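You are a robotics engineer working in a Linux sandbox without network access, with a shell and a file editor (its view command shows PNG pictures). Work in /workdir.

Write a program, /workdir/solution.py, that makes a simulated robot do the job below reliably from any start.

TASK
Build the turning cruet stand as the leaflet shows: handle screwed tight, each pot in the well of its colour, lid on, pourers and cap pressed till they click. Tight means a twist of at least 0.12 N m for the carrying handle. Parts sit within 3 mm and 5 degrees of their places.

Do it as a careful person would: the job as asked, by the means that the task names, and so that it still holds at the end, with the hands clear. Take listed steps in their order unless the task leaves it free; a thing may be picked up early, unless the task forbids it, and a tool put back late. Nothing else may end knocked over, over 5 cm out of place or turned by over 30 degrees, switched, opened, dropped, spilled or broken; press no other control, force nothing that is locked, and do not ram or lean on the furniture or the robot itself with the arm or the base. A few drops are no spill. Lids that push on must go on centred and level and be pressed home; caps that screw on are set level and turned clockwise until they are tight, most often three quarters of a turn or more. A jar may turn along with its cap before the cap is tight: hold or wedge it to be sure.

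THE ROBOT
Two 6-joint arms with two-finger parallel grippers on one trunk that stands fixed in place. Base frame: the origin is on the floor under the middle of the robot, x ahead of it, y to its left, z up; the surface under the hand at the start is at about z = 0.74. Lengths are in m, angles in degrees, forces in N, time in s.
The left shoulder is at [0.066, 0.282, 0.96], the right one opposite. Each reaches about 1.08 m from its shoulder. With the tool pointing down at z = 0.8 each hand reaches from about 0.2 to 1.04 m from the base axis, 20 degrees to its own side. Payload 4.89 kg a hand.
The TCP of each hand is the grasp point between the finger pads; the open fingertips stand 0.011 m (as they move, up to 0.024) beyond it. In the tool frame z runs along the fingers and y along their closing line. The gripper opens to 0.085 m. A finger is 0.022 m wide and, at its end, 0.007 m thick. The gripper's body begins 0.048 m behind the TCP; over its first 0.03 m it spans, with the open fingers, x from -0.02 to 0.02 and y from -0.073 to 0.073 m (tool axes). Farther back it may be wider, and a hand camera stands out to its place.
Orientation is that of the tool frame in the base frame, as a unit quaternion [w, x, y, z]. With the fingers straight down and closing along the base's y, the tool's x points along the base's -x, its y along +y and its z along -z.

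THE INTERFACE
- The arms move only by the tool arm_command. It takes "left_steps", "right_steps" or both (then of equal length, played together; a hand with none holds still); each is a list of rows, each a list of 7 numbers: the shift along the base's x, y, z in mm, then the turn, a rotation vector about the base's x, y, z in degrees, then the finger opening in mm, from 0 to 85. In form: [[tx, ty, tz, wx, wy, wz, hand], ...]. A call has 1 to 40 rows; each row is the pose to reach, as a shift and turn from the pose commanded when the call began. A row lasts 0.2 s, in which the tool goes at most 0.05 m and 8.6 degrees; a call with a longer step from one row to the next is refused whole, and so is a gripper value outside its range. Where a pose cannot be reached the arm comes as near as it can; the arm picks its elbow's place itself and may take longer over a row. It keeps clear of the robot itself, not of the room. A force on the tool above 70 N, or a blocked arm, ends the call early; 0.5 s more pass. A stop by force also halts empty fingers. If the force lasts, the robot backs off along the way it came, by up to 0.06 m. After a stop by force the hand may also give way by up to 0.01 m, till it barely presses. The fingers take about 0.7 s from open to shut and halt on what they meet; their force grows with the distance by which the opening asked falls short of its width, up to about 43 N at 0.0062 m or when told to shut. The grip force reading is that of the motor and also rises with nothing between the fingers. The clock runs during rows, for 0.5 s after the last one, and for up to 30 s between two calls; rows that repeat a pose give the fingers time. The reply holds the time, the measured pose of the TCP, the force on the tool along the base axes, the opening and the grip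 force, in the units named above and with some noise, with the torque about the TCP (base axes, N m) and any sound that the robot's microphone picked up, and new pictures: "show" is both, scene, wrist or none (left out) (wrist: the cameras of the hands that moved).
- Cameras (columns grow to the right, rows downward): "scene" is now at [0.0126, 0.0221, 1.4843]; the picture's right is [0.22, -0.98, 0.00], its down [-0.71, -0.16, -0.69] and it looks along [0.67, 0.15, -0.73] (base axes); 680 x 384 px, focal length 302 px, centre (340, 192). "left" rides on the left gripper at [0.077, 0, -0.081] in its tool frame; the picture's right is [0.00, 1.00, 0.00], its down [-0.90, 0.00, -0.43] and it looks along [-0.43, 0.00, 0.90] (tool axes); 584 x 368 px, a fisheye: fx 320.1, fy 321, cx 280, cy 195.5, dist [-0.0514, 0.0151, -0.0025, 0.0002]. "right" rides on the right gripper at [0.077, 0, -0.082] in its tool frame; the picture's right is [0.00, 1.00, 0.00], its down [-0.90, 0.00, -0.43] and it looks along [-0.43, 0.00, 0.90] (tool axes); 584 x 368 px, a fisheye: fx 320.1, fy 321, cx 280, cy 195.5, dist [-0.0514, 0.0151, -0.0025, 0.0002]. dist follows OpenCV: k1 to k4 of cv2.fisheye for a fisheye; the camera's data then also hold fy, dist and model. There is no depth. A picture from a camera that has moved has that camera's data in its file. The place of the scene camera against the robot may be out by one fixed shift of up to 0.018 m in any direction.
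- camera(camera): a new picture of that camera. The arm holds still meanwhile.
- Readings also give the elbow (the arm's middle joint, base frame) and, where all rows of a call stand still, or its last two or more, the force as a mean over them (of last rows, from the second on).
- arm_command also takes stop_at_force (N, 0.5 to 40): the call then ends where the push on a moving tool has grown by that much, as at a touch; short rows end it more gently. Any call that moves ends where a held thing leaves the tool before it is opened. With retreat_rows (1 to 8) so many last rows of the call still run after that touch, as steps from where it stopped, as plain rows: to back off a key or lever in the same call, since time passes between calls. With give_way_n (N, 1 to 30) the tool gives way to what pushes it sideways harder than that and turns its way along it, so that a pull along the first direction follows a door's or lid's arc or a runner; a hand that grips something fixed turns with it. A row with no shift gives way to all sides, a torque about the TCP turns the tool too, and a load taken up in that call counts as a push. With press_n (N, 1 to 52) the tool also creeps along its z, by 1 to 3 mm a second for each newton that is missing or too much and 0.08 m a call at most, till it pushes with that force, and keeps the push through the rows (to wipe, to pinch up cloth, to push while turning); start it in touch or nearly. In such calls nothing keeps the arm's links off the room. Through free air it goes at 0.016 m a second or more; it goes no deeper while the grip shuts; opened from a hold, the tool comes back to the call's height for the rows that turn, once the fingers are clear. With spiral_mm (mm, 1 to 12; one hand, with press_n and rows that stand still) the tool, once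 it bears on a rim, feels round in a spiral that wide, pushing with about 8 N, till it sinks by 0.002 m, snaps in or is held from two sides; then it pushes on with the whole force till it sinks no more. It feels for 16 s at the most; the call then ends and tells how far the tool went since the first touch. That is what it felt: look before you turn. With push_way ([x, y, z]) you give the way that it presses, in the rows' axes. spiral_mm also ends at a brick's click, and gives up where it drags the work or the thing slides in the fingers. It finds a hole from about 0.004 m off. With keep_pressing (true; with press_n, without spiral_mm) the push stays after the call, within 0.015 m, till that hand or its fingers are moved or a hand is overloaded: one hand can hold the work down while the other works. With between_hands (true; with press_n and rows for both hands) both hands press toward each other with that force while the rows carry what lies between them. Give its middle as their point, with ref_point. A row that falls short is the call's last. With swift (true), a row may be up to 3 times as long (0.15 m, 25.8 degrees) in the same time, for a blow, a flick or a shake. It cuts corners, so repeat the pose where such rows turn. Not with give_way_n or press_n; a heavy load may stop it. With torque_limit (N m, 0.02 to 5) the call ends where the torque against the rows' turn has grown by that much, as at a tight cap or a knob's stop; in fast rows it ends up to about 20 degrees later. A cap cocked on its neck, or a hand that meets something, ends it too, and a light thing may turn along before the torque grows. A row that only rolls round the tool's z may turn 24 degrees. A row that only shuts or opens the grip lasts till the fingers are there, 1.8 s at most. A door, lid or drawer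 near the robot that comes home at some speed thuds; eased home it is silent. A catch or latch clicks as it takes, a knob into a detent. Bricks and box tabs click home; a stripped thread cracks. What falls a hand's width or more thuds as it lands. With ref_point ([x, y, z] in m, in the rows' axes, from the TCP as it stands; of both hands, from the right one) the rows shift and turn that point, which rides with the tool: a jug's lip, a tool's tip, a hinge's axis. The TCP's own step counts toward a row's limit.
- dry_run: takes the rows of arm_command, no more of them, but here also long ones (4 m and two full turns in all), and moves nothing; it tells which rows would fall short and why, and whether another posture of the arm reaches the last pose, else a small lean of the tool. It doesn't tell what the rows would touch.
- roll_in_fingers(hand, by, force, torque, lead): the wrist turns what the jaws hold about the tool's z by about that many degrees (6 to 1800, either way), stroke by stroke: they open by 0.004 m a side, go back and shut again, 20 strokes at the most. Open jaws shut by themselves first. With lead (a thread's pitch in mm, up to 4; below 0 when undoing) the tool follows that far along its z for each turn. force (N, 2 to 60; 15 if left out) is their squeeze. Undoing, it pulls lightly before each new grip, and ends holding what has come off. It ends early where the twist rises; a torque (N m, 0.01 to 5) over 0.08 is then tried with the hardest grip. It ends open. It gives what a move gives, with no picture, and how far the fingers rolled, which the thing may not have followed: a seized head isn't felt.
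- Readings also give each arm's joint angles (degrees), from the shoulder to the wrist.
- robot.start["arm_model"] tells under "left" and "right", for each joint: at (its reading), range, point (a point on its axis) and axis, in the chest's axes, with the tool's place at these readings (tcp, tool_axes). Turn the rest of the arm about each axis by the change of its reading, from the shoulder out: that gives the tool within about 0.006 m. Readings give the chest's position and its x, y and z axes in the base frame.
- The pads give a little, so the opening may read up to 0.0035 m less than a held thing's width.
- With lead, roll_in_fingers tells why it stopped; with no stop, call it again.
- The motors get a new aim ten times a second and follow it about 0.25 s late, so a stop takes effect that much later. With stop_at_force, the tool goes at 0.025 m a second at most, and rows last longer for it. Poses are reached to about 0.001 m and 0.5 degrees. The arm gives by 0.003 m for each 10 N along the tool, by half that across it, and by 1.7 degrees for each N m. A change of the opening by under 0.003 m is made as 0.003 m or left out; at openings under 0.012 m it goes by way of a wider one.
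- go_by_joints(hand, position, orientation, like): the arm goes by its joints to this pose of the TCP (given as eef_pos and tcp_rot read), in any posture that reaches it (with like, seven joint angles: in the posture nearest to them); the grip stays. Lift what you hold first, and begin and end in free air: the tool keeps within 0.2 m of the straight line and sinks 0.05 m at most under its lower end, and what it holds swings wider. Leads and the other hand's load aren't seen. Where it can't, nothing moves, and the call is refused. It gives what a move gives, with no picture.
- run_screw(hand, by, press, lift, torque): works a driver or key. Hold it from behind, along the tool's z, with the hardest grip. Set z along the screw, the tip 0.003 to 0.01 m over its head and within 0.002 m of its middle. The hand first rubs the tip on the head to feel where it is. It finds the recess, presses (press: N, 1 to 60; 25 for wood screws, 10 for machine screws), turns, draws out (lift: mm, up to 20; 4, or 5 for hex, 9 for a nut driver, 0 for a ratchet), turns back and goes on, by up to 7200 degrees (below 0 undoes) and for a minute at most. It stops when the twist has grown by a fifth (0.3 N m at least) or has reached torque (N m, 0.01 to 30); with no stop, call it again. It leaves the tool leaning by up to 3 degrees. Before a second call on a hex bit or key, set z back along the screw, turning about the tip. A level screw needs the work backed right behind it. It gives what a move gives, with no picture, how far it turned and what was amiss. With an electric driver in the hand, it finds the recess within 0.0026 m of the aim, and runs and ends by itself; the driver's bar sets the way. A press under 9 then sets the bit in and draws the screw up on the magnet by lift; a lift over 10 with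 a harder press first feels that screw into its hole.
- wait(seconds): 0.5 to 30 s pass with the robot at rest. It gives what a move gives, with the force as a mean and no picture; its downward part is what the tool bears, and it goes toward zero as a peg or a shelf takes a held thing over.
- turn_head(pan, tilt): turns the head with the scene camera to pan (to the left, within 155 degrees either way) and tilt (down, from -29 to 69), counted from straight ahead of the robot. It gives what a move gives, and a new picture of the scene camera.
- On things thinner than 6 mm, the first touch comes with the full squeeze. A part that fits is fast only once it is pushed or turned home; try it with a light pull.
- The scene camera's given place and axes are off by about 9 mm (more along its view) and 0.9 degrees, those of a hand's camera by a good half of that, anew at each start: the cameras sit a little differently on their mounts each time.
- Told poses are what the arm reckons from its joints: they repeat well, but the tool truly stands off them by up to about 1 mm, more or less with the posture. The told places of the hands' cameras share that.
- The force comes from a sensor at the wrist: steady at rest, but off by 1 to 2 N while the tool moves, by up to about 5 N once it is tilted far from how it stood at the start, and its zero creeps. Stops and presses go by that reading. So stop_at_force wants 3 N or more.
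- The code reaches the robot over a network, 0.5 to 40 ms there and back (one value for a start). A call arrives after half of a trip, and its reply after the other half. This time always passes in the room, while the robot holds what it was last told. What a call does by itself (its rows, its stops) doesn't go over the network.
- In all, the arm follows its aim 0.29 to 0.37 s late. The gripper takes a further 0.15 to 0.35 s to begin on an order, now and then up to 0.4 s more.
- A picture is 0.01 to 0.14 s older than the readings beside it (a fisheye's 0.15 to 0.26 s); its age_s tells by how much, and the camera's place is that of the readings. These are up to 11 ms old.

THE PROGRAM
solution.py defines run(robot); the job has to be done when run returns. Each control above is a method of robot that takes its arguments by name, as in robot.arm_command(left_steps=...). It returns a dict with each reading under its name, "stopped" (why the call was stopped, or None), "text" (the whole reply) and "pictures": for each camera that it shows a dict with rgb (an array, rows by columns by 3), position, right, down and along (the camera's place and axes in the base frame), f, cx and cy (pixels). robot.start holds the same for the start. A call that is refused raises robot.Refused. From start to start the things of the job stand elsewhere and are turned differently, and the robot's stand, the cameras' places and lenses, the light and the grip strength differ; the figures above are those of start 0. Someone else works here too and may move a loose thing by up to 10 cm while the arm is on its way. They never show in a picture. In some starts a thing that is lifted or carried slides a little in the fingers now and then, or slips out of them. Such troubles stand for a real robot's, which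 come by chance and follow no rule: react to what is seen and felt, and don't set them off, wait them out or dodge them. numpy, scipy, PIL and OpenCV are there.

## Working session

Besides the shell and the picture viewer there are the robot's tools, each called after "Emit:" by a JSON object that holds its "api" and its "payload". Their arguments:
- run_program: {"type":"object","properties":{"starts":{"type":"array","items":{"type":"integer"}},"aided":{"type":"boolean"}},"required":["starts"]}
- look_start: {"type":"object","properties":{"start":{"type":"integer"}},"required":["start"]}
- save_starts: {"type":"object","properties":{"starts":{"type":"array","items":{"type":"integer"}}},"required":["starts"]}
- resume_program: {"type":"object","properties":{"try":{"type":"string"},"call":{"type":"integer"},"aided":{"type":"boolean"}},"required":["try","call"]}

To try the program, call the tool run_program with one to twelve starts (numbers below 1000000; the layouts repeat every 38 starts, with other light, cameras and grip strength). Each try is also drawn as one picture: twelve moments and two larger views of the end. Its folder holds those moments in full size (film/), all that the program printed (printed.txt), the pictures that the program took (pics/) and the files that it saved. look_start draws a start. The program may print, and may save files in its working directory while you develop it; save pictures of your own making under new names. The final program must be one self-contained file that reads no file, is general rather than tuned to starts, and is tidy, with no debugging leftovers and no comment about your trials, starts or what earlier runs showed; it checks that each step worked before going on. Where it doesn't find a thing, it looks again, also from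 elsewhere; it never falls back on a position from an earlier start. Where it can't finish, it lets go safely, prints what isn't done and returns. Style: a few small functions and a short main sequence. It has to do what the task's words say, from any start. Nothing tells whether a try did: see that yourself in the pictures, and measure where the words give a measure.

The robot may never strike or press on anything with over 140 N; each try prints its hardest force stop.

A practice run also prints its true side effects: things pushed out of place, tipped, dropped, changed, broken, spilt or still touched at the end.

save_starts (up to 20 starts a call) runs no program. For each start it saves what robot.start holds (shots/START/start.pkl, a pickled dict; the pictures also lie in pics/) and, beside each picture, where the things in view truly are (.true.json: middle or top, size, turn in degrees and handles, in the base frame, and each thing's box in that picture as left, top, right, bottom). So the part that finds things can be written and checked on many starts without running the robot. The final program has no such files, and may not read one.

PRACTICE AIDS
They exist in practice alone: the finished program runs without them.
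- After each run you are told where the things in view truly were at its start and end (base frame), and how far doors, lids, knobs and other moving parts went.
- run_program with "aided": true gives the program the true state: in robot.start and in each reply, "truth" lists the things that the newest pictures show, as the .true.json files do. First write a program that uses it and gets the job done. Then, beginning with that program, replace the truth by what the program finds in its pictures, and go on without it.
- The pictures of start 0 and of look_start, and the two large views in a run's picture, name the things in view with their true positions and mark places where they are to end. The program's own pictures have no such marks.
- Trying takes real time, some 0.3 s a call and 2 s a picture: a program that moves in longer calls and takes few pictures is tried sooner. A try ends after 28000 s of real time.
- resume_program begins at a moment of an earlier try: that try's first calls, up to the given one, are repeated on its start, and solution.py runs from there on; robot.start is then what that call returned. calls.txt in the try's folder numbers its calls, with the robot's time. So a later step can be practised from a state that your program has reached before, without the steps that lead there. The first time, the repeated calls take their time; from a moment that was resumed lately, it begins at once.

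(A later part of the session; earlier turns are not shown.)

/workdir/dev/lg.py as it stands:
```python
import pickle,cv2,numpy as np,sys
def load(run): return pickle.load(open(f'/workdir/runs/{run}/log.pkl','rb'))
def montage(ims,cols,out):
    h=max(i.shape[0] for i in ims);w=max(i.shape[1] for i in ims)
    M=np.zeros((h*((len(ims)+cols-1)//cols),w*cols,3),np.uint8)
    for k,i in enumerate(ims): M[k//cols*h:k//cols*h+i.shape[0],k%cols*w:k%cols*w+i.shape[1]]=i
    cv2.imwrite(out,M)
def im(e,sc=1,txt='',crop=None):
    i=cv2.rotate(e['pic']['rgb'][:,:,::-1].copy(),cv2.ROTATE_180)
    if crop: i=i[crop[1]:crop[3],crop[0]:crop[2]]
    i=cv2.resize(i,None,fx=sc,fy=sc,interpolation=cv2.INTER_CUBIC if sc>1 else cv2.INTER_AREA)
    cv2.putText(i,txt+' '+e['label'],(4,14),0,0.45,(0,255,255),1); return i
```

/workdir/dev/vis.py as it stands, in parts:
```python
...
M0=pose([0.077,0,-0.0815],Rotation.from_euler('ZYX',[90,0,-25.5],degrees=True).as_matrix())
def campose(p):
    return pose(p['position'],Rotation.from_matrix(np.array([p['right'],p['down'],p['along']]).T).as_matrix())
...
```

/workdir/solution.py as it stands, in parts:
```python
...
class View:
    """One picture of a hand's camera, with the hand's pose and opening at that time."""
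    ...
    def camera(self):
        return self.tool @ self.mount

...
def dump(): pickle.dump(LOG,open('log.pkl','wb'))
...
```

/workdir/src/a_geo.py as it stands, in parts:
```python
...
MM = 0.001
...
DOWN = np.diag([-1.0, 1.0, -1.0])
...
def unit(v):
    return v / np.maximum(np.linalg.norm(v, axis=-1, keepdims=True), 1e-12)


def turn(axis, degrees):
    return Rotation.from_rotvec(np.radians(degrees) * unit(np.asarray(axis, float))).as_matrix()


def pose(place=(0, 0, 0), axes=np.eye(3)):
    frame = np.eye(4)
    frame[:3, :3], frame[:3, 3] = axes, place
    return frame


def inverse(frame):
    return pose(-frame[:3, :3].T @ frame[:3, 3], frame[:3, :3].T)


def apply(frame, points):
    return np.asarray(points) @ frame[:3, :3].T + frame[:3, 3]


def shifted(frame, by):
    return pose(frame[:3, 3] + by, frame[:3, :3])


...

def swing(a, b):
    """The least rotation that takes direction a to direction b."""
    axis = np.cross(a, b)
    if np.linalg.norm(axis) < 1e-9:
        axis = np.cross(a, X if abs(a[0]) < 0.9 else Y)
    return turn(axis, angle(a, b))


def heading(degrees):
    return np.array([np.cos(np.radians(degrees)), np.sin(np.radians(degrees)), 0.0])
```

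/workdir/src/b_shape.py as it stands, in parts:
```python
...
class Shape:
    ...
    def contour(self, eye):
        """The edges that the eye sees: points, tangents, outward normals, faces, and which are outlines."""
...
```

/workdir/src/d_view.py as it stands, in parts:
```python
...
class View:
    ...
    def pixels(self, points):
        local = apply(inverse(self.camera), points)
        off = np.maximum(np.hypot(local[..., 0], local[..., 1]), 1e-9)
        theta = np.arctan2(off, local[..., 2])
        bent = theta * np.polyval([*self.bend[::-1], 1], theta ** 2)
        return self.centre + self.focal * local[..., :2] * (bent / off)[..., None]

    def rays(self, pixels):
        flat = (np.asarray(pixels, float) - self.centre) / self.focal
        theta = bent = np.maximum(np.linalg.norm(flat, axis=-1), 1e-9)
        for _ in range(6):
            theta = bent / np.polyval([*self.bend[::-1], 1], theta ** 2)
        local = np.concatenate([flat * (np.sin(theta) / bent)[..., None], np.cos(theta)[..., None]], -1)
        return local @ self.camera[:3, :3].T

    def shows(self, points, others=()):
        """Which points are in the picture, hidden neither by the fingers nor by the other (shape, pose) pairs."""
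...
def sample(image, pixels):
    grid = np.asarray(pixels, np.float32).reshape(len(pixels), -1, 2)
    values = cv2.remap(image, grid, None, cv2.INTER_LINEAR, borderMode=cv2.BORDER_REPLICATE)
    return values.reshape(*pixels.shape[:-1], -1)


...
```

View /tmp/a.png

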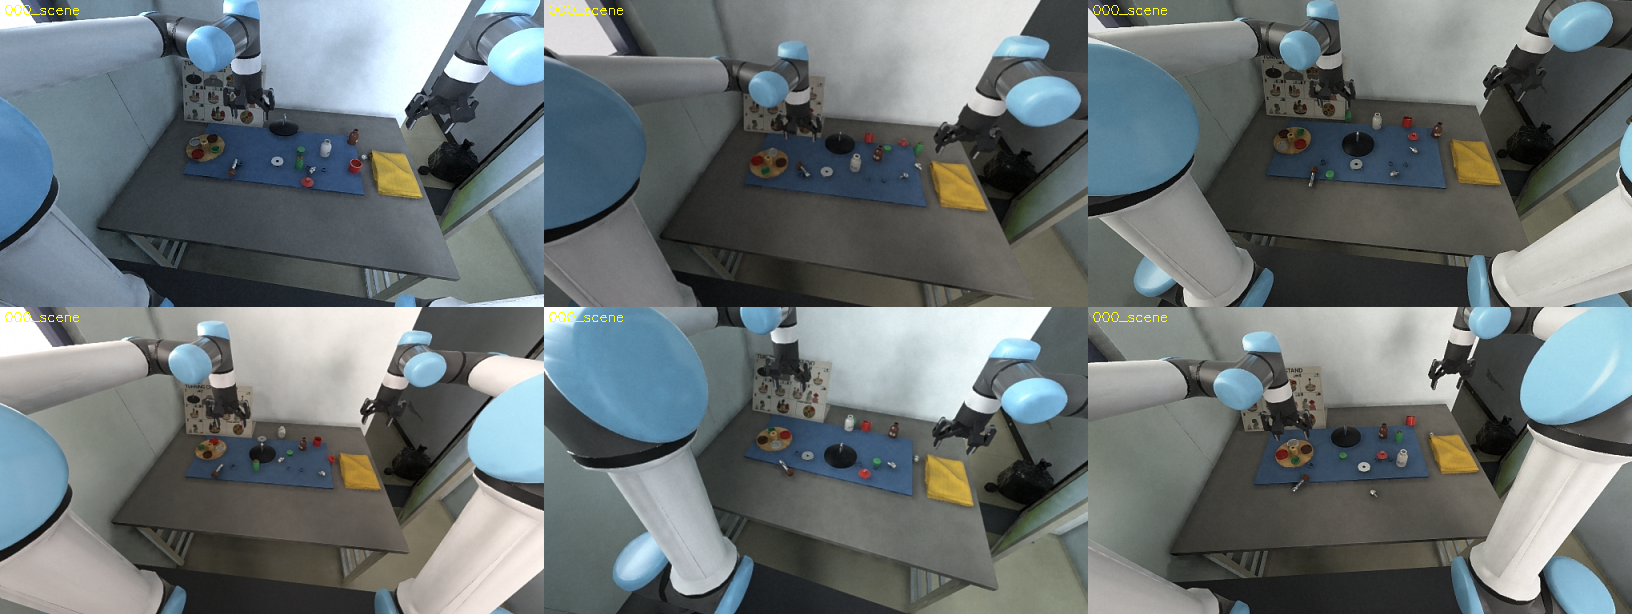

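```bash
cd /workdir && df -h . /tmp | tail -2 && du -sh runs/* | tail -4 && python - <<'EOF'
import sys; sys.path.insert(0,'dev')
from vis import *
for s in list(range(0,38,3)):
    d=pickle.load(open(f'/workdir/shots/{s}/start.pkl','rb')); o=[]
    for h in('left','right'):
        q=d[h+'_tcp_rot']; T=pose(d[h+'_eef_pos'],Rotation.from_quat([*q[1:],q[0]]).as_matrix()); m=inverse(T)@campose(d['pictures'][h])
        o+=[np.round(T[:3,3],2),np.round(q,2),np.round((m[:3,3]-M0[:3,3])*1000,1),np.round(Rotation.from_matrix(m[:3,:3]@M0[:3,:3].T).as_rotvec(degrees=True),2)]
    print(s,*o)
print({k:v for k,v in d['pictures']['left'].items() if k!='rgb'}); print(d.keys()); print(d['arm_model']['left'])
EOF
```

```text
/dev/vda        252G  1.6G   80G   2% /
/dev/vda        252G  1.6G   80G   2% /
11M	runs/008_start0
6.5M	runs/009_start0
8.4M	runs/010_start0
22M	runs/011_start0
0 [0.65 0.31 1.09] [-0.  0.  1.  0.] [-0.5  0.7  0.4] [ 0.06 -0.13  0.02] [ 0.59 -0.23  1.03] [0. 0. 1. 0.] [ 0.7  0.3 -0. ] [-0.   -0.06 -0.08]
3 [0.6  0.53 1.05] [0. 0. 1. 0.] [-0.9  0.7  0.4] [0.05 0.01 0.03] [ 0.56 -0.06  1.09] [0. 0. 1. 0.] [1.5 1.4 0.4] [ 0.03 -0.02  0.03]
6 [0.54 0.14 1.  ] [0. 0. 1. 0.] [ 0.6 -0.7  0.3] [-0.01  0.08 -0.01] [ 0.59 -0.23  1.05] [ 0. -0.  1. -0.] [-1.4 -0.9  0.2] [-0.03  0.12  0.05]
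9 [0.53 0.17 1.  ] [0. 0. 1. 0.] [-0.8  0.6 -0.1] [ 0.    0.1  -0.04] [ 0.66 -0.42  1.04] [0. 0. 1. 0.] [1.1 0.3 0.5] [-0.01  0.09 -0.01]
12 [0.54 0.14 1.06] [0. 0. 1. 0.] [-1.2  0.4  0.3] [-0.02  0.05 -0.07] [ 0.66 -0.39  1.03] [-0.  0.  1.  0.] [1.  1.  0.6] [-0.07 -0.03 -0.04]
15 [0.53 0.19 1.  ] [0. 0. 1. 0.] [-1.3 -0.2  0.2] [ 0.06  0.06 -0.04] [ 0.69 -0.36  1.07] [ 0. -0.  1. -0.] [-0.5  1.2  0.4] [-0.04  0.08  0.04]
18 [0.57 0.33 0.99] [0. 0. 1. 0.] [-0.1  0.8  0.5] [-0.01  0.02 -0.01] [ 0.56 -0.06  1.05] [0. 0. 1. 0.] [ 1.4 -0.4  0.4] [-0.01 -0.06  0.01]
21 [0.65 0.27 1.08] [0. 0. 1. 0.] [-1.2 -0.1  0.2] [-0.06 -0.07 -0.  ] [ 0.6  -0.24  1.07] [0. 0. 1. 0.] [0.5 1.4 0.4] [-0.06 -0.   -0.03]
24 [0.51 0.24 1.07] [0. 0. 1. 0.] [ 0.9 -0.4  0.1] [-0.02 -0.03  0.09] [ 0.51 -0.23  1.09] [0. 0. 1. 0.] [-1.1 -1.4  0.2] [-0.05 -0.05  0.09]
27 [0.55 0.4  1.  ] [ 0. -0.  1.  0.] [-0.5  1.1  0.5] [ 0.06  0.11 -0.01] [ 0.56 -0.08  1.05] [0. 0. 1. 0.] [1.8 0.1 0.5] [ 0.08  0.06 -0.05]
30 [0.57 0.41 1.07] [0. 0. 1. 0.] [-1.  -0.1  0.4] [0.05 0.   0.02] [ 0.55 -0.12  0.99] [ 0. -0.  1.  0.] [-0.3  2.1  0.2] [ 0.02  0.03 -0.02]
33 [0.55 0.11 1.09] [ 0. -0.  1.  0.] [ 0.8 -0.2  0.5] [ 0.09 -0.02 -0.01] [ 0.64 -0.39  1.08] [0. 0. 1. 0.] [-0.5 -1.   0.3] [ 0.04 -0.05 -0.05]
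36 [0.61 0.41 1.03] [ 0. -0.  1.  0.] [-0.7  0.1  0. ] [ 0.04 -0.03  0.01] [ 0.61 -0.19  1.05] [0. 0. 1. 0.] [0.6 1.  0.4] [ 0.04 -0.05 -0.01]
{'position': array([0.5289, 0.4079, 1.1155]), 'right': array([-1.9e-03,  1.0e+00, -7.0e-04]), 'down': array([0.9023, 0.002 , 0.4309]), 'along': array([ 4.309e-01,  2.000e-04, -9.023e-01]), 'f': 320.1, 'cx': 280.0, 'cy': 195.5, 'fy': 321.0, 'dist': array([-0.0514,  0.0151, -0.0025,  0.0002]), 'model': 'fisheye', 'age_s': 0.213}
dict_keys(['stopped', 'text', 'time_s', 'left_eef_pos', 'left_tcp_rot', 'left_force', 'left_ft_torque', 'left_finger_gap', 'left_finger_force', 'left_joint angles', 'left_elbow', 'right_eef_pos', 'right_tcp_rot', 'right_force', 'right_ft_torque', 'right_finger_gap', 'right_finger_force', 'right_joint angles', 'right_elbow', 'chest position', 'chest axes', 'head pan, tilt', 'pictures', 'arm_model'])
{'at': [-12.95, 6.89, 0.0, 98.75, 105.65, 90.01, -12.85], 'range': [[-170.0, 170.0], [-95.0, 112.0], [0.0, 0.0], [2.0, 164.0], [-66.0, 273.0], [-170.0, 170.0], [-175.0, 175.0]], 'point': [[0.06, 0.42, 0.0], [0.0909, 0.2855, 0.0], [0.0909, 0.2855, 0.0], [0.1113, 0.4246, 0.4219], [0.4792, 0.5092, 0.3162], [0.5076, 0.3854, 0.3162], [0.6051, 0.4079, 0.2163]], 'axis': [[0.0, 0.0, -1.0], [-0.2241, 0.9746, 0.0], [0.0, 0.0, 0.0], [-0.2241, 0.9746, 0.0], [0.2241, -0.9746, 0.0], [0.9746, 0.2241, 0.0002], [-0.0001, -0.0002, 1.0]], 'slides': [False, False, False, False, False, False, False], 'tcp': [0.6051, 0.4079, 0.0742], 'tool_axes': [[-1.0, -0.0018, -0.0001], [-0.0018, 1.0, 0.0002], [0.0001, 0.0002, -1.0]]}
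```

```bash
cd /workdir && cat > src/e_arm.py <<'EOF'


# ---------------------------------------------------------------- the arms

UPPER_ARM, FOREARM, FULL_STRETCH = 0.425, 0.392, 0.810


class Trouble(Exception):
    """A step went wrong."""


def tool_axes(angles):
    return turn(Z, angles[0]) @ Rotation.from_euler('YXZ', angles[1:], degrees=True).as_matrix() @ DOWN


def facing(place, bearing):
    """The tool pose with the fingers straight down and the camera looking along the bearing."""
    return pose(place, turn(Z, bearing) @ DOWN)


class Hand:
    """One arm with its gripper and camera."""

    def __init__(self, robot, name):
        self.robot, self.name, self.side = robot, name, 1 if name == 'left' else -1
        self.shoulder = np.array([0.06, 0.42 * self.side, 0.96])
        self.home = facing([0.45, 0.55 * self.side, 1.08], 0)
        self.read(robot.start)
        self.aim, self.opening = self.tool, min(self.gap, 0.085)
        picture = robot.start['pictures'][name]
        axes = Rotation.from_matrix(np.transpose([picture['right'], picture['down'], picture['along']])).as_matrix()
        self.mount = inverse(self.tool) @ pose(picture['position'], axes)

    def read(self, reply):
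        turned = Rotation.from_quat(np.roll(reply[self.name + '_tcp_rot'], -1))
        self.tool = pose(reply[self.name + '_eef_pos'], turned.as_matrix())
        self.gap, self.reply = reply[self.name + '_finger_gap'], reply

    def posture(self, tool):
        """The angles (swivel, pitch, lean, roll) that bring the tool there, and the three wrist joints' places."""
        last = tool[:3, 3] - 0.242 * tool[:3, 2]
        x, y = (last - self.shoulder)[:2]
        swivel = np.degrees(np.arctan2(y, x) + self.side * np.arcsin(min(0.134 / np.hypot(x, y), 1)))
        local = turn(Z, -swivel) @ tool[:3, :3] @ DOWN
        pitch = np.arctan2(local[0, 2], local[2, 2])
        middle = last - 0.1 * (np.cos(pitch) * heading(swivel) - np.sin(pitch) * Z)
        first = middle + 0.134 * heading(swivel + 90 * self.side)
        rest = np.degrees([pitch, -np.arcsin(local[1, 2]), np.arctan2(local[1, 0], local[1, 1])])
        return np.r_[swivel, rest], np.array([first, middle, last])

    def stretch(self, tool):
        return np.linalg.norm(self.posture(tool)[1][0] - self.shoulder)

    def within_reach(self, tool):
        """The pose, drawn toward the shoulder if it's too far away."""
        while self.stretch(tool) > FULL_STRETCH:
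            tool = shifted(tool, 0.003 * unit((self.shoulder - tool[:3, 3]) * [1, 1, 0]))
        return tool

    def line(self, start, goal, step=0.04):
        """Poses along a straight way, on which the wrist never winds past its limits."""
        first, last = self.posture(start)[0], self.posture(goal)[0]
        shift, change = goal[:3, 3] - start[:3, 3], last - first
        count = int(max(np.linalg.norm(shift) / step, (abs(change[0] + change[3]) + np.abs(change[1:3]).sum()) / 7.5)) + 1
        while True:
            way = [self.within_reach(pose(start[:3, 3] + t * shift, tool_axes(first + t * change)))
                   for t in np.linspace(0, 1, count + 1)]
            if all(turned_between(a, b) < 8 and np.linalg.norm((a - b)[:3, 3]) < 0.048 for a, b in zip(way, way[1:])):
                return way[1:]
            count += 1

    def follow(self, way, **options):
        """Goes through the poses; returns why the arm stopped early, if it did."""
        for part in (way[i:i + 40] for i in range(0, len(way), 40)):
            turns = Rotation.from_matrix([tool[:3, :3] @ self.aim[:3, :3].T for tool in part]).as_rotvec(degrees=True)
            rows = np.c_[[(tool - self.aim)[:3, 3] / MM for tool in part], turns, [self.opening / MM] * len(part)]
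            self.read(self.robot.arm_command(**{self.name + '_steps': rows.tolist()}, **options))
            if self.reply['stopped']:
                self.aim = self.tool
                return self.reply['stopped']
            self.aim = part[-1]

    def move(self, *goals, step=0.04):
        """Goes to each goal in turn and comes to rest."""
        way = [self.aim]
        for goal in goals:
            way += self.line(way[-1], goal, step)
        stopped = self.follow(way[1:] + way[-1:] * 2)
        if stopped:
            raise Trouble(f'the {self.name} arm stopped: {stopped}')

    def look(self):
        return View(self.robot.camera(camera=self.name)['pictures'][self.name], self.tool, self.gap, self.mount)
EOF
python - <<'EOF'
s=open('/workdir/src/a_geo.py').read()
s=s.replace('''def swing(a, b):''','''def turned_between(a, b):
    return np.degrees(np.arccos(np.clip((np.sum(a[:3, :3] * b[:3, :3]) - 1) / 2, -1, 1)))


def swing(a, b):''')
open('/workdir/src/a_geo.py','w').write(s)
EOF
cat > dev/logwrap.py <<'EOF'


# ---- development logging
import pickle, time as _time
class _Log:
    def __init__(s, robot):
        s._r=robot; s.start=robot.start; s.Refused=robot.Refused; s.log=[('start',{},s._pack(robot.start))]
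    def _pack(s,d):
        d=dict(d)
        if d.get('pictures'): d['pictures']={k:dict(p,rgb=cv2.imencode('.png',np.asarray(p['rgb']))[1]) for k,p in d['pictures'].items()}
        return d
    def __getattr__(s,name):
        def call(**kw):
            try: d=getattr(s._r,name)(**kw)
            except s.Refused as e: s.log.append((name,kw,{'refused':str(e)})); raise
            s.log.append((name,kw,s._pack(d))); return d
        return call
_run=run
def run(robot):
    r=_Log(robot); t=_time.process_time()
    try: _run(r)
    finally:
        pickle.dump(r.log,open('log.pkl','wb')); print('calls',len(r.log)-1,'cpu',round(_time.process_time()-t))
EOF
cat > dev/s1.py <<'EOF'

SURVEY = {'left': [(0.55, 0.42, 1.00, 0), (0.68, 0.45, 0.93, -80), (0.70, 0.18, 0.93, 80), (0.74, 0.14, 0.97, 0), (0.52, 0.12, 0.96, 0)],
          'right': [(0.52, -0.22, 0.96, 0), (0.70, -0.30, 0.93, 70), (0.72, 0.02, 0.93, -80), (0.77, -0.20, 0.96, 0)]}
def run(robot):
    L,R=Hand(robot,'left'),Hand(robot,'right'); L.opening=R.opening=.085
    R.move(R.home)
    for h in (L,R):
        for x,y,z,b in SURVEY[h.name]:
            h.move(facing([x,y,z],b)); h.look()
        h.move(h.home)
EOF
cat > dev/mk.sh <<'EOF'
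#!/bin/sh
# mk.sh extra files...  -> solution.py
cd /workdir; cat src/[a-z]_*.py "$@" > solution.py
EOF
chmod +x dev/mk.sh; dev/mk.sh dev/s1.py dev/logwrap.py; python -c "import solution"
```

```text
(no output)
```

Emit:
{"api": "run_program", "payload": {"starts": [38,40,41], "aided": true}}

```text
start 38: the program ran to its end; ended at 41 s after 21 calls; force stops 0; side effects: none; picture: runs/012_start38/film.png
truly, at the start (base frame, m): iron foot middle [0.729, 0.167, 0.793], turned 88.0 degrees; bearing ring middle [0.585, 0.251, 0.757], turned 156.0 degrees; bamboo turntable middle [0.662, 0.481, 0.772], turned -180.0 degrees; soy sauce cruet middle [0.795, -0.115, 0.791], turned 27.0 degrees; vinegar cruet middle [0.863, -0.018, 0.762], turned 88.0 degrees; chilli pot middle [0.709, -0.131, 0.773], turned 21.0 degrees; chilli pot lid middle [0.664, 0.015, 0.767], turned 171.0 degrees; toothpick holder middle [0.63, -0.128, 0.781], turned -3.0 degrees; carrying handle middle [0.484, 0.417, 0.765], turned -10.0 degrees; steel pourer middle [0.584, 0.173, 0.764], turned -35.0 degrees; steel pourer middle [0.564, -0.056, 0.764], turned 6.0 degrees; toothpick cap middle [0.566, 0.111, 0.761], turned -17.0 degrees; blue board middle [0.628, 0.205, 0.753], turned -90.0 degrees; yellow t-shirt middle [0.616, -0.262, 0.752], its own corners (two of the hem, then the upper outer ends) [[0.491, -0.191, 0.742], [0.504, -0.188, 0.752], [0.592, -0.272, 0.756], [0.597, -0.288, 0.745]], the middle of its top edge [0.518, -0.333, 0.749], 25% lying open; cruet stand leaflet middle [0.918, 0.54, 0.873], turned -90.0 degrees
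truly, at the end (base frame, m): iron foot middle [0.729, 0.167, 0.793], turned 88.0 degrees; bearing ring middle [0.585, 0.251, 0.757], turned 156.0 degrees; bamboo turntable middle [0.662, 0.481, 0.772], turned -180.0 degrees; soy sauce cruet middle [0.795, -0.115, 0.791], turned 27.0 degrees; vinegar cruet middle [0.863, -0.018, 0.762], turned 88.0 degrees; chilli pot middle [0.709, -0.131, 0.773], turned 21.0 degrees; chilli pot lid middle [0.664, 0.015, 0.767], turned 171.0 degrees; toothpick holder middle [0.63, -0.128, 0.781], turned -3.0 degrees; carrying handle middle [0.484, 0.417, 0.765], turned -10.0 degrees; steel pourer middle [0.584, 0.173, 0.764], turned -35.0 degrees; steel pourer middle [0.564, -0.056, 0.764], turned 6.0 degrees; toothpick cap middle [0.566, 0.111, 0.761], turned -17.0 degrees
calls 21 cpu 0

start 40: the program ran to its end; ended at 41 s after 21 calls; force stops 0; side effects: none; picture: runs/012_start40/film.png
truly, at the start (base frame, m): iron foot middle [0.774, 0.12, 0.793], turned -90.0 degrees; bearing ring middle [0.565, -0.026, 0.754], turned -112.0 degrees; bamboo turntable middle [0.786, 0.443, 0.772], turned 118.0 degrees; soy sauce cruet middle [0.768, -0.137, 0.791], turned -30.0 degrees; vinegar cruet middle [0.689, -0.223, 0.791], turned 22.0 degrees; chilli pot middle [0.661, -0.136, 0.773], turned 29.0 degrees; chilli pot lid middle [0.927, -0.019, 0.761], turned 146.0 degrees; toothpick holder middle [0.894, 0.156, 0.781], turned 12.0 degrees; carrying handle middle [0.61, 0.252, 0.765], turned 139.0 degrees; steel pourer middle [0.886, -0.172, 0.765], turned -65.0 degrees; steel pourer middle [0.889, 0.075, 0.765], turned 134.0 degrees; toothpick cap middle [0.653, 0.166, 0.761], turned 73.0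 degrees; yellow t-shirt middle [0.716, -0.361, 0.752], its own corners (two of the hem, then the upper outer ends) [[0.591, -0.29, 0.742], [0.604, -0.287, 0.752], [0.692, -0.372, 0.756], [0.697, -0.388, 0.745]], the middle of its top edge [0.618, -0.433, 0.749], 25% lying open; blue board middle [0.744, 0.12, 0.753], turned -90.0 degrees
truly, at the end (base frame, m): iron foot middle [0.774, 0.12, 0.793], turned -90.0 degrees; bearing ring middle [0.565, -0.026, 0.754], turned -112.0 degrees; bamboo turntable middle [0.786, 0.443, 0.772], turned 118.0 degrees; soy sauce cruet middle [0.768, -0.137, 0.791], turned -30.0 degrees; vinegar cruet middle [0.689, -0.223, 0.791], turned 22.0 degrees; chilli pot middle [0.661, -0.136, 0.773], turned 29.0 degrees; chilli pot lid middle [0.927, -0.019, 0.761], turned 146.0 degrees; toothpick holder middle [0.894, 0.156, 0.781], turned 12.0 degrees; carrying handle middle [0.61, 0.252, 0.765], turned 139.0 degrees; steel pourer middle [0.886, -0.172, 0.765], turned -65.0 degrees; steel pourer middle [0.889, 0.075, 0.765], turned 134.0 degrees; toothpick cap middle [0.653, 0.166, 0.761], turned 73.0 degrees
calls 21 cpu 0

start 41: the program ran to its end; ended at 41 s after 21 calls; force stops 0; side effects: none; picture: runs/012_start41/film.png
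truly, at the start (base frame, m): iron foot middle [0.726, 0.284, 0.793], turned -2.0 degrees; bearing ring middle [0.572, 0.299, 0.757], turned -91.0 degrees; bamboo turntable middle [0.747, 0.576, 0.772], turned -174.0 degrees; soy sauce cruet middle [0.685, -0.063, 0.791], turned 18.0 degrees; vinegar cruet middle [0.91, -0.059, 0.762], turned -92.0 degrees; chilli pot middle [0.803, 0.132, 0.773], turned 176.0 degrees; chilli pot lid middle [0.572, 0.22, 0.767], turned -150.0 degrees; toothpick holder middle [0.712, 0.121, 0.781], turned -25.0 degrees; carrying handle middle [0.579, 0.46, 0.765], turned -166.0 degrees; steel pourer middle [0.667, 0.038, 0.764], turned 5.0 degrees; steel pourer middle [0.862, -0.13, 0.752], turned 56.0 degrees; toothpick cap middle [0.905, 0.212, 0.749], turned 142.0 degrees; yellow t-shirt middle [0.666, -0.262, 0.752], its own corners (two of the hem, then the upper outer ends) [[0.541, -0.191, 0.742], [0.554, -0.188, 0.752], [0.642, -0.272, 0.756], [0.647, -0.288, 0.745]], the middle of its top edge [0.568, -0.333, 0.749], 25% lying open; blue board middle [0.675, 0.236, 0.753], turned -91.0 degrees
truly, at the end (base frame, m): iron foot middle [0.726, 0.284, 0.793], turned -2.0 degrees; bearing ring middle [0.572, 0.299, 0.757], turned -91.0 degrees; bamboo turntable middle [0.747, 0.576, 0.772], turned -174.0 degrees; soy sauce cruet middle [0.685, -0.063, 0.791], turned 18.0 degrees; vinegar cruet middle [0.91, -0.059, 0.762], turned -92.0 degrees; chilli pot middle [0.803, 0.132, 0.773], turned 176.0 degrees; chilli pot lid middle [0.572, 0.22, 0.767], turned -150.0 degrees; toothpick holder middle [0.712, 0.121, 0.781], turned -25.0 degrees; carrying handle middle [0.579, 0.46, 0.765], turned -166.0 degrees; steel pourer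 middle [0.667, 0.038, 0.764], turned 5.0 degrees; steel pourer middle [0.862, -0.13, 0.752], turned 56.0 degrees; toothpick cap middle [0.905, 0.212, 0.749], turned 142.0 degrees
calls 21 cpu 0
```

```bash
cd /workdir && cat > dev/vis.py <<'EOF'
import sys,pickle,glob,json
sys.path.insert(0,'/workdir/dev')
for f in sorted(glob.glob('/workdir/src/[a-z]_*.py')): exec(compile(open(f).read(),f,'exec'))
from lg import *
np.set_printoptions(suppress=True,precision=3,linewidth=160)
NAME={'iron foot':'foot','bearing ring':'ring','bamboo turntable':'turntable','soy sauce cruet':'soy','vinegar cruet':'vinegar','chilli pot':'pot','chilli pot lid':'lid','toothpick holder':'holder','carrying handle':'handle','steel pourer':'pourer','toothpick cap':'cap'}
M0=pose([0.077,0,-0.0815],Rotation.from_euler('ZYX',[90,0,-25.5],degrees=True).as_matrix())
def campose(p):
    return pose(p['position'],Rotation.from_matrix(np.array([p['right'],p['down'],p['along']]).T).as_matrix())
def draw(view,items,sc=2,rgb=None):
    i=cv2.resize((view.rgb if rgb is None else rgb)[:,:,::-1].copy(),None,fx=sc,fy=sc,interpolation=cv2.INTER_CUBIC)
    for shape,frame in items:
        P,T,N,F,O=shape.contour(apply(inverse(frame),view.camera[:3,3])); P=apply(frame,P)
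        if not len(P): continue
        s=view.shows(P,[x for x in items if x[1] is not frame])
        for (u,v),o in zip((view.pixels(P[s])+0.5)*sc-0.5,O[s]):
            u,v=int(round(u)),int(round(v))
            i[max(v,0):v+1+(sc>2),max(u,0):u+1+(sc>2)]=(0,255,255) if o else (255,0,255)
    return cv2.rotate(i,cv2.ROTATE_180)
def unpack(d):
    d=dict(d)
    if d.get('pictures'): d['pictures']={k:dict(p,rgb=cv2.imdecode(p['rgb'],1)) for k,p in d['pictures'].items()}
    return d
class Replay:
    """Plays back a logged try."""
    class Refused(Exception): pass
    class End(BaseException): pass
    def __init__(s,run):
        s.log=load(run); s.start=unpack(s.log[0][2]); s.k=0
    def __getattr__(s,name):
        def call(**kw):
            s.k+=1
            if s.k>=len(s.log) or s.log[s.k][0]!=name: raise s.End(s.k)
            d=s.log[s.k][2]
            if 'refused' in d: raise s.Refused(d['refused'])
            return unpack(d)
        return call
def views_of(run):
    """All hand views of a logged try: (call index, hand name, View, truth); and the hands."""
    r=Replay(run); H={n:Hand(r,n) for n in('left','right')}; out=[]
    for k,(name,kw,d) in enumerate(r.log[1:],1):
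        if 'left_eef_pos' in d:
            for h in H.values(): h.read(d)
        if name=='camera' and kw['camera'] in H:
            h=H[kw['camera']]; v=View(unpack(d)['pictures'][h.name],h.tool,h.gap,h.mount); v.k,v.name,v.truth=k,h.name,d.get('truth'); out.append(v)
    return out,H
EOF
python - <<'EOF'
import sys; sys.path.insert(0,'/workdir/dev')
from vis import *
V,H=views_of('012_start41')
montage([draw(v,[],1) for v in V],3,'/tmp/a.png')
EOF
```

```text
(no output)
```

View /tmp/a.png

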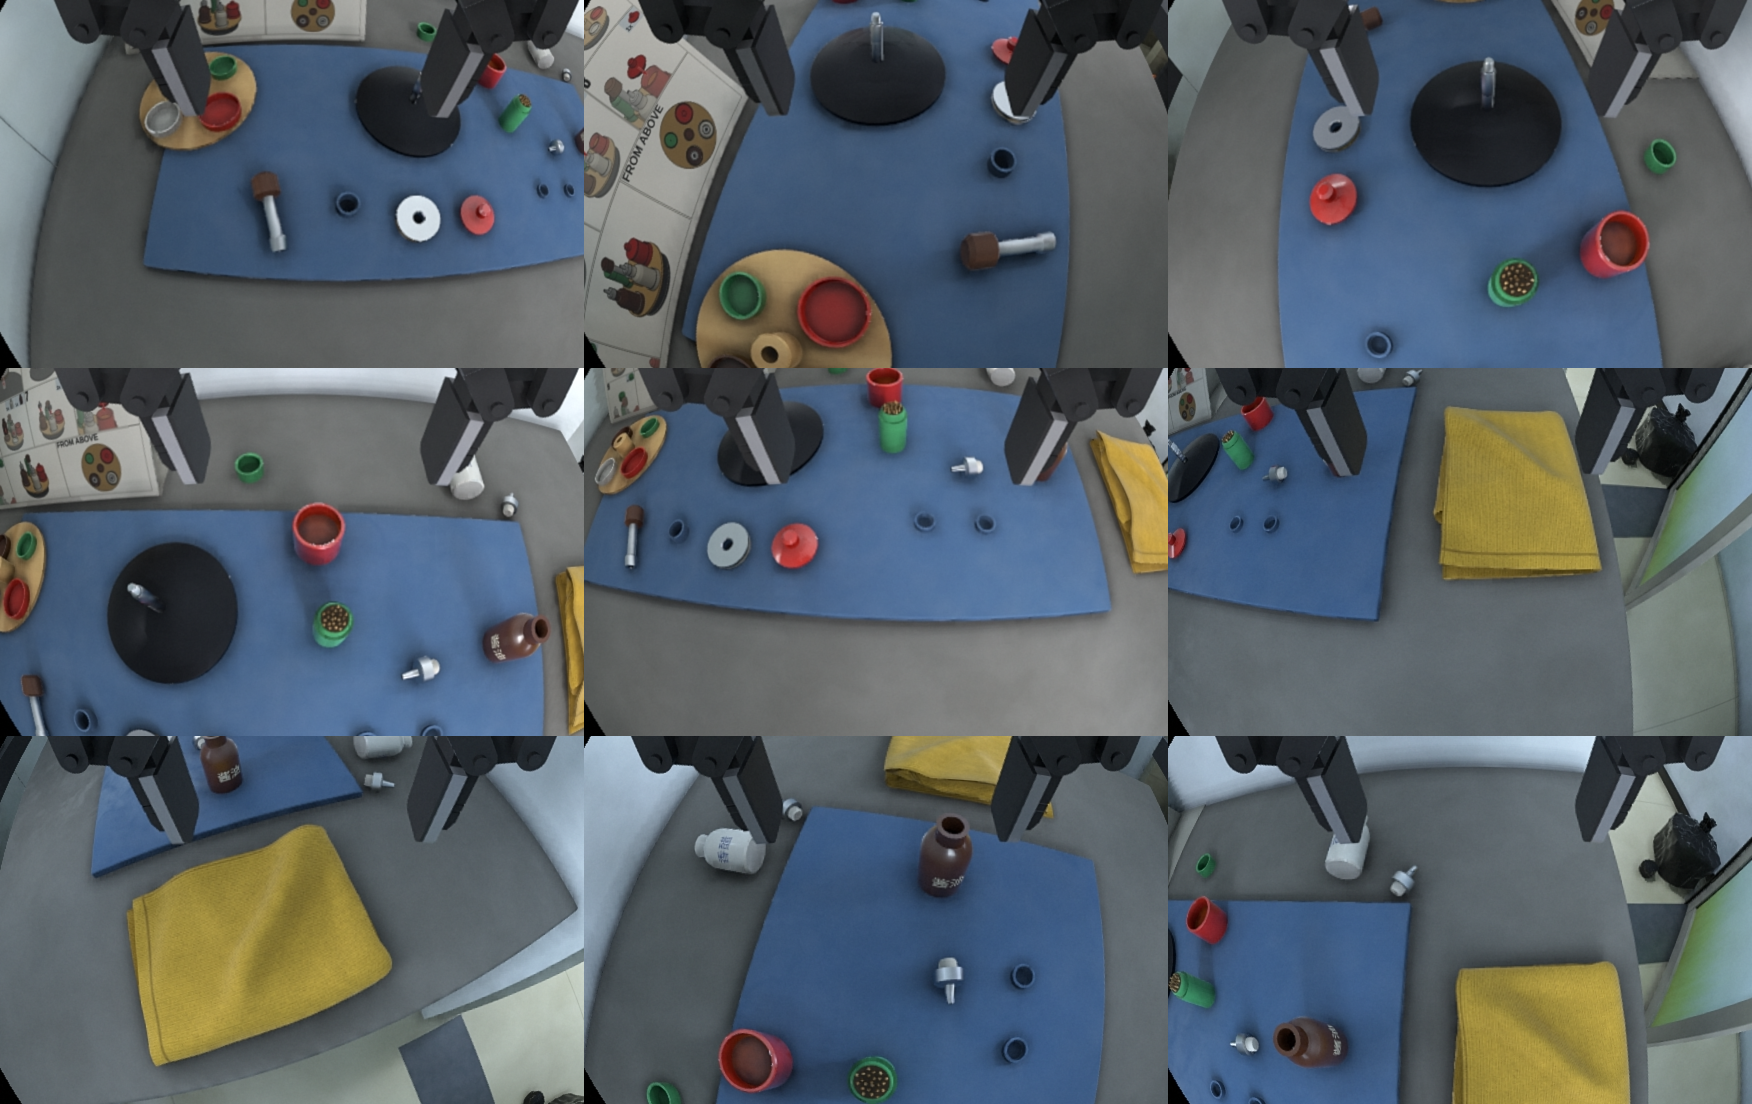

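```bash
cd /workdir && python - <<'EOF'
import sys; sys.path.insert(0,'/workdir/dev')
from vis import *
ims=[]
for run,b in(('012_start41',(.675,.236)),('012_start40',(.744,.12))):
    V,H=views_of(run)
    r=Replay(run); p=r.start['pictures']['scene']
    xs=np.arange(.6,-.8,-.0025); ys=np.arange(1.0,-1.0,-.0025)
    G=np.stack([*np.meshgrid(xs+b[0],ys+b[1],indexing='ij'),np.full((len(xs),len(ys)),.74)],-1)
    acc=np.zeros(G.shape);n=np.zeros(G.shape[:2])
    for v in V:
        P=G.reshape(-1,3); s=v.shows(P).reshape(n.shape); c=sample(v.rgb,v.pixels(G)); w=s/np.linalg.norm(G-v.camera[:3,3],axis=-1)**8
        acc+=c*w[...,None]; n+=w
    o=(acc/np.maximum(n,1e-9)[...,None]).astype(np.uint8)[:,:,::-1].copy()
    c=campose(p); L=apply(inverse(c),G); px=L[...,:2]/L[...,2:]*p['f']+[p['cx'],p['cy']]; o2=sample(p['rgb'],px)[:,:,::-1].copy()
    for i in(o,o2):
        for x in np.arange(-.6,.61,.2): r_=int((.6-x)/.0025); i[r_:r_+1,::4]=(0,255,255); cv2.putText(i,f'{x:.1f}',(0,r_+12),0,.4,(0,255,255))
        for y in np.arange(-.8,.81,.2): r_=int((1-y)/.0025); i[::4,r_:r_+1]=(0,255,255); cv2.putText(i,f'{y:.1f}',(r_,12),0,.4,(0,255,255))
        ims.append(i)
montage(ims,2,'/tmp/a.png')
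EOF
```

```text
(no output)
```

View /tmp/a.png

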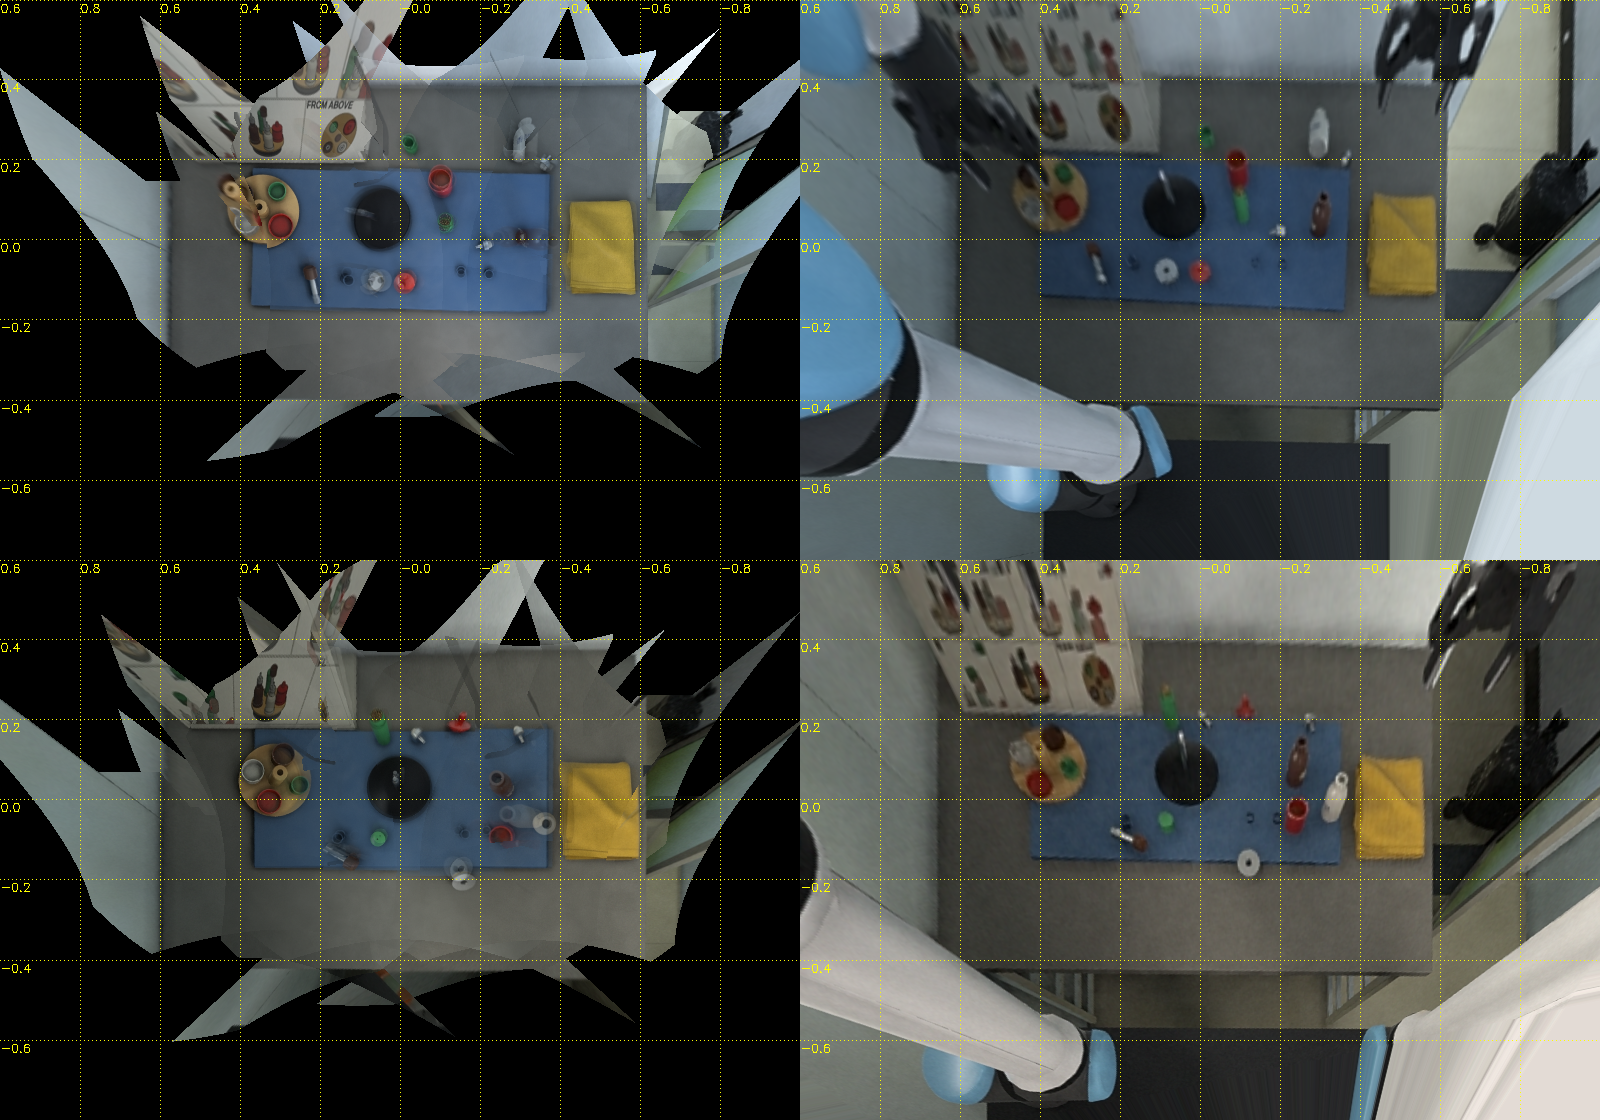

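```bash
cd /workdir
python - <<'EOF'
import sys; sys.path.insert(0,'/workdir/dev')
from vis import *
for s in range(0,38,3):
    d=pickle.load(open(f'/workdir/shots/{s}/start.pkl','rb')); o=[]
    for h in('left','right'):
        L=(d['pictures'][h]['rgb']/255.)**2.2+1e-3; k=np.log(L[...,2]/L[...,0])
        hist=np.histogram(k,np.arange(-.6,2.8,.2))[0]; b=np.median(L[k>1.0],0); g=np.median(L[(abs(k)<.6)&(L[...,1]>.05)&(L[...,1]<.3)],0)
        print(s,h[0],' '.join(f'{int(x/500):3d}' for x in hist),b,np.log(b/g).round(2))
EOF
```

```text
0 l   3  15 137  84  12   5   2   2  39  95   0   0   0   0   0   0 [0.067 0.131 0.228] [-0.76 -0.15  0.55]
0 r  11  62 122  47  18   2   3   8  68  19   0   0   0   0   0   0 [0.086 0.168 0.281] [-0.69 -0.06  0.63]
3 l   8 115 114  45   4   2   2  11  92   2   0   0   0   0   0   0 [0.037 0.073 0.11 ] [-1.56 -1.   -0.37]
3 r  73 142  38  12   2   2   4  63  45   0   0   0   0   0   0   0 [0.061 0.112 0.171] [-1.03 -0.36  0.38]
6 l   1   1 196  60  25   6   2   2   8  93  10   0   0   0   0   0 [0.031 0.065 0.118] [-1.28 -0.57  0.14]
6 r   3  46 185  25  13   3   4  11  46  48   0   0   0   0   0   0 [0.065 0.123 0.209] [-0.99 -0.35  0.34]
9 l   1   9 189  56  18   6   3   3  36  79   4   0   0   0   0   0 [0.041 0.077 0.143] [-1.23 -0.58  0.11]
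9 r   3  55 127  70  36  10   4  10  21  31   0   0   0   0   0   0 [0.052 0.097 0.178] [-1.09 -0.47  0.22]
12 l   1   2 128 102  42   7   2   3   5  98  13   0   0   0   0   0 [0.025 0.049 0.095] [-1.2  -0.59  0.13]
12 r   8  63 140  39  30   1   2   1  25  53   0   0   0   0   0   0 [0.046 0.088 0.158] [-1.14 -0.51  0.25]
15 l   1  32 184  44   6   3   2   5  95  25   0   0   0   0   0   0 [0.071 0.131 0.224] [-0.72 -0.08  0.58]
15 r  39 123  82  18   2   2   3  51  44   0   0   0   0   0   0   0 [0.067 0.12  0.191] [-0.9  -0.27  0.42]
18 l   2 169  67  13   3   2   3  59  83   0   0   0   0   0   0   0 [0.102 0.188 0.29 ] [-0.66 -0.04  0.64]
18 r   3  35 181  34  11   3   3   9  94  13   0   0   0   0   0   0 [0.093 0.181 0.29 ] [-0.85 -0.23  0.45]
21 l   3  10 157  58  33   5   3   4  52  76   0   0   0   0   0   0 [0.028 0.052 0.093] [-1.33 -0.72 -0.05]
21 r  11  32 180  42  22   3   1   2  14  73   0   0   0   0   0   0 [0.044 0.086 0.158] [-1.09 -0.45  0.27]
24 l   1   1   2  20 176  67  13   5   3   6  62  44   0   0   0   0 [0.047 0.11  0.228] [-1.02 -0.41  0.27]
24 r   3   8  39 161  61  25   4   2   5  46  30   0   0   0   0   0 [0.056 0.115 0.224] [-0.9  -0.3   0.37]
27 l   1   1 149  63  56   7   3   3  22  93   2   0   0   0   0   0 [0.088 0.171 0.317] [-0.81 -0.2   0.45]
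27 r   4  20 185  42  15   3   2   4  60  47   0   0   0   0   0   0 [0.071 0.129 0.236] [-0.92 -0.31  0.36]
30 l   4 122  97  33   7   3   2   9 108  12   0   0   0   0   0   0 [0.047 0.088 0.14 ] [-1.07 -0.42  0.24]
30 r   4  38 171  30  12   2   3   3  43  62   0   0   0   0   0   0 [0.067 0.129 0.224] [-0.72 -0.09  0.65]
33 l   2   4 162  80  13   5   3   5  74  53   0   0   0   0   0   0 [0.086 0.171 0.285] [-0.63  0.    0.65]
33 r  50 119  89  19   2   3  18  58   8   0   0   0   0   0   0   0 [0.088 0.152 0.244] [-0.78 -0.16  0.53]
36 l   3  57 102  64  10   3   5  26 103  14   0   0   0   0   0   0 [0.083 0.146 0.252] [-0.56  0.04  0.69]
36 r  10  41 129  71  24   2   2  16  59  16   0   0   0   0   0   0 [0.075 0.134 0.24 ] [-0.63 -0.06  0.62]
```

```bash
cd /workdir && python - <<'EOF'
s=open('/workdir/src/e_arm.py').read()
s=s.replace("facing([0.45, 0.55 * self.side, 1.08], 0)","facing([0.42, 0.36 if name == 'left' else -0.45, 1.12], 0)")
open('/workdir/src/e_arm.py','w').write(s)
EOF
cat > dev/s2.py <<'EOF'

def rough_board(v):
    t=np.log(cv2.GaussianBlur(v.light,(0,0),1)+0.004); b=t[...,2]-t[...,0]; m=(b>np.percentile(b,95)-.5).astype(np.uint8)
    m=cv2.morphologyEx(m,cv2.MORPH_OPEN,np.ones((5,5),np.uint8))
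    n,lab,st,_=cv2.connectedComponentsWithStats(m); px=np.argwhere(lab==1+st[1:,4].argmax())[::5,::-1]
    r=v.rays(px); e=v.camera[:3,3]; P=e+r*((.752-e[2])/r[:,2:])
    c,size,a=cv2.minAreaRect(P[:,:2].astype(np.float32)); print(np.round(c,3),np.round(size,3),round(a,1)); return np.array([*c,0])
def run(robot):
    L,R=Hand(robot,'left'),Hand(robot,'right'); L.opening=R.opening=.085
    R.move(R.home); L.move(facing([.5,.15,1.12],0)); c=rough_board(L.look())
    for h,ys in ((L,((.1,90),(.32,90),(.36,-90),(.12,-90))),(R,((-.12,-90),(-.34,-90),(-.38,90),(-.14,90)))):
        for y,b in ys:
            h.move(facing(c+[0,y,.96],b)); h.look()
        h.move(h.home)
    robot.turn_head(pan=150,tilt=-20)
EOF
dev/mk.sh dev/s2.py dev/logwrap.py
```

```text
(no output)
```

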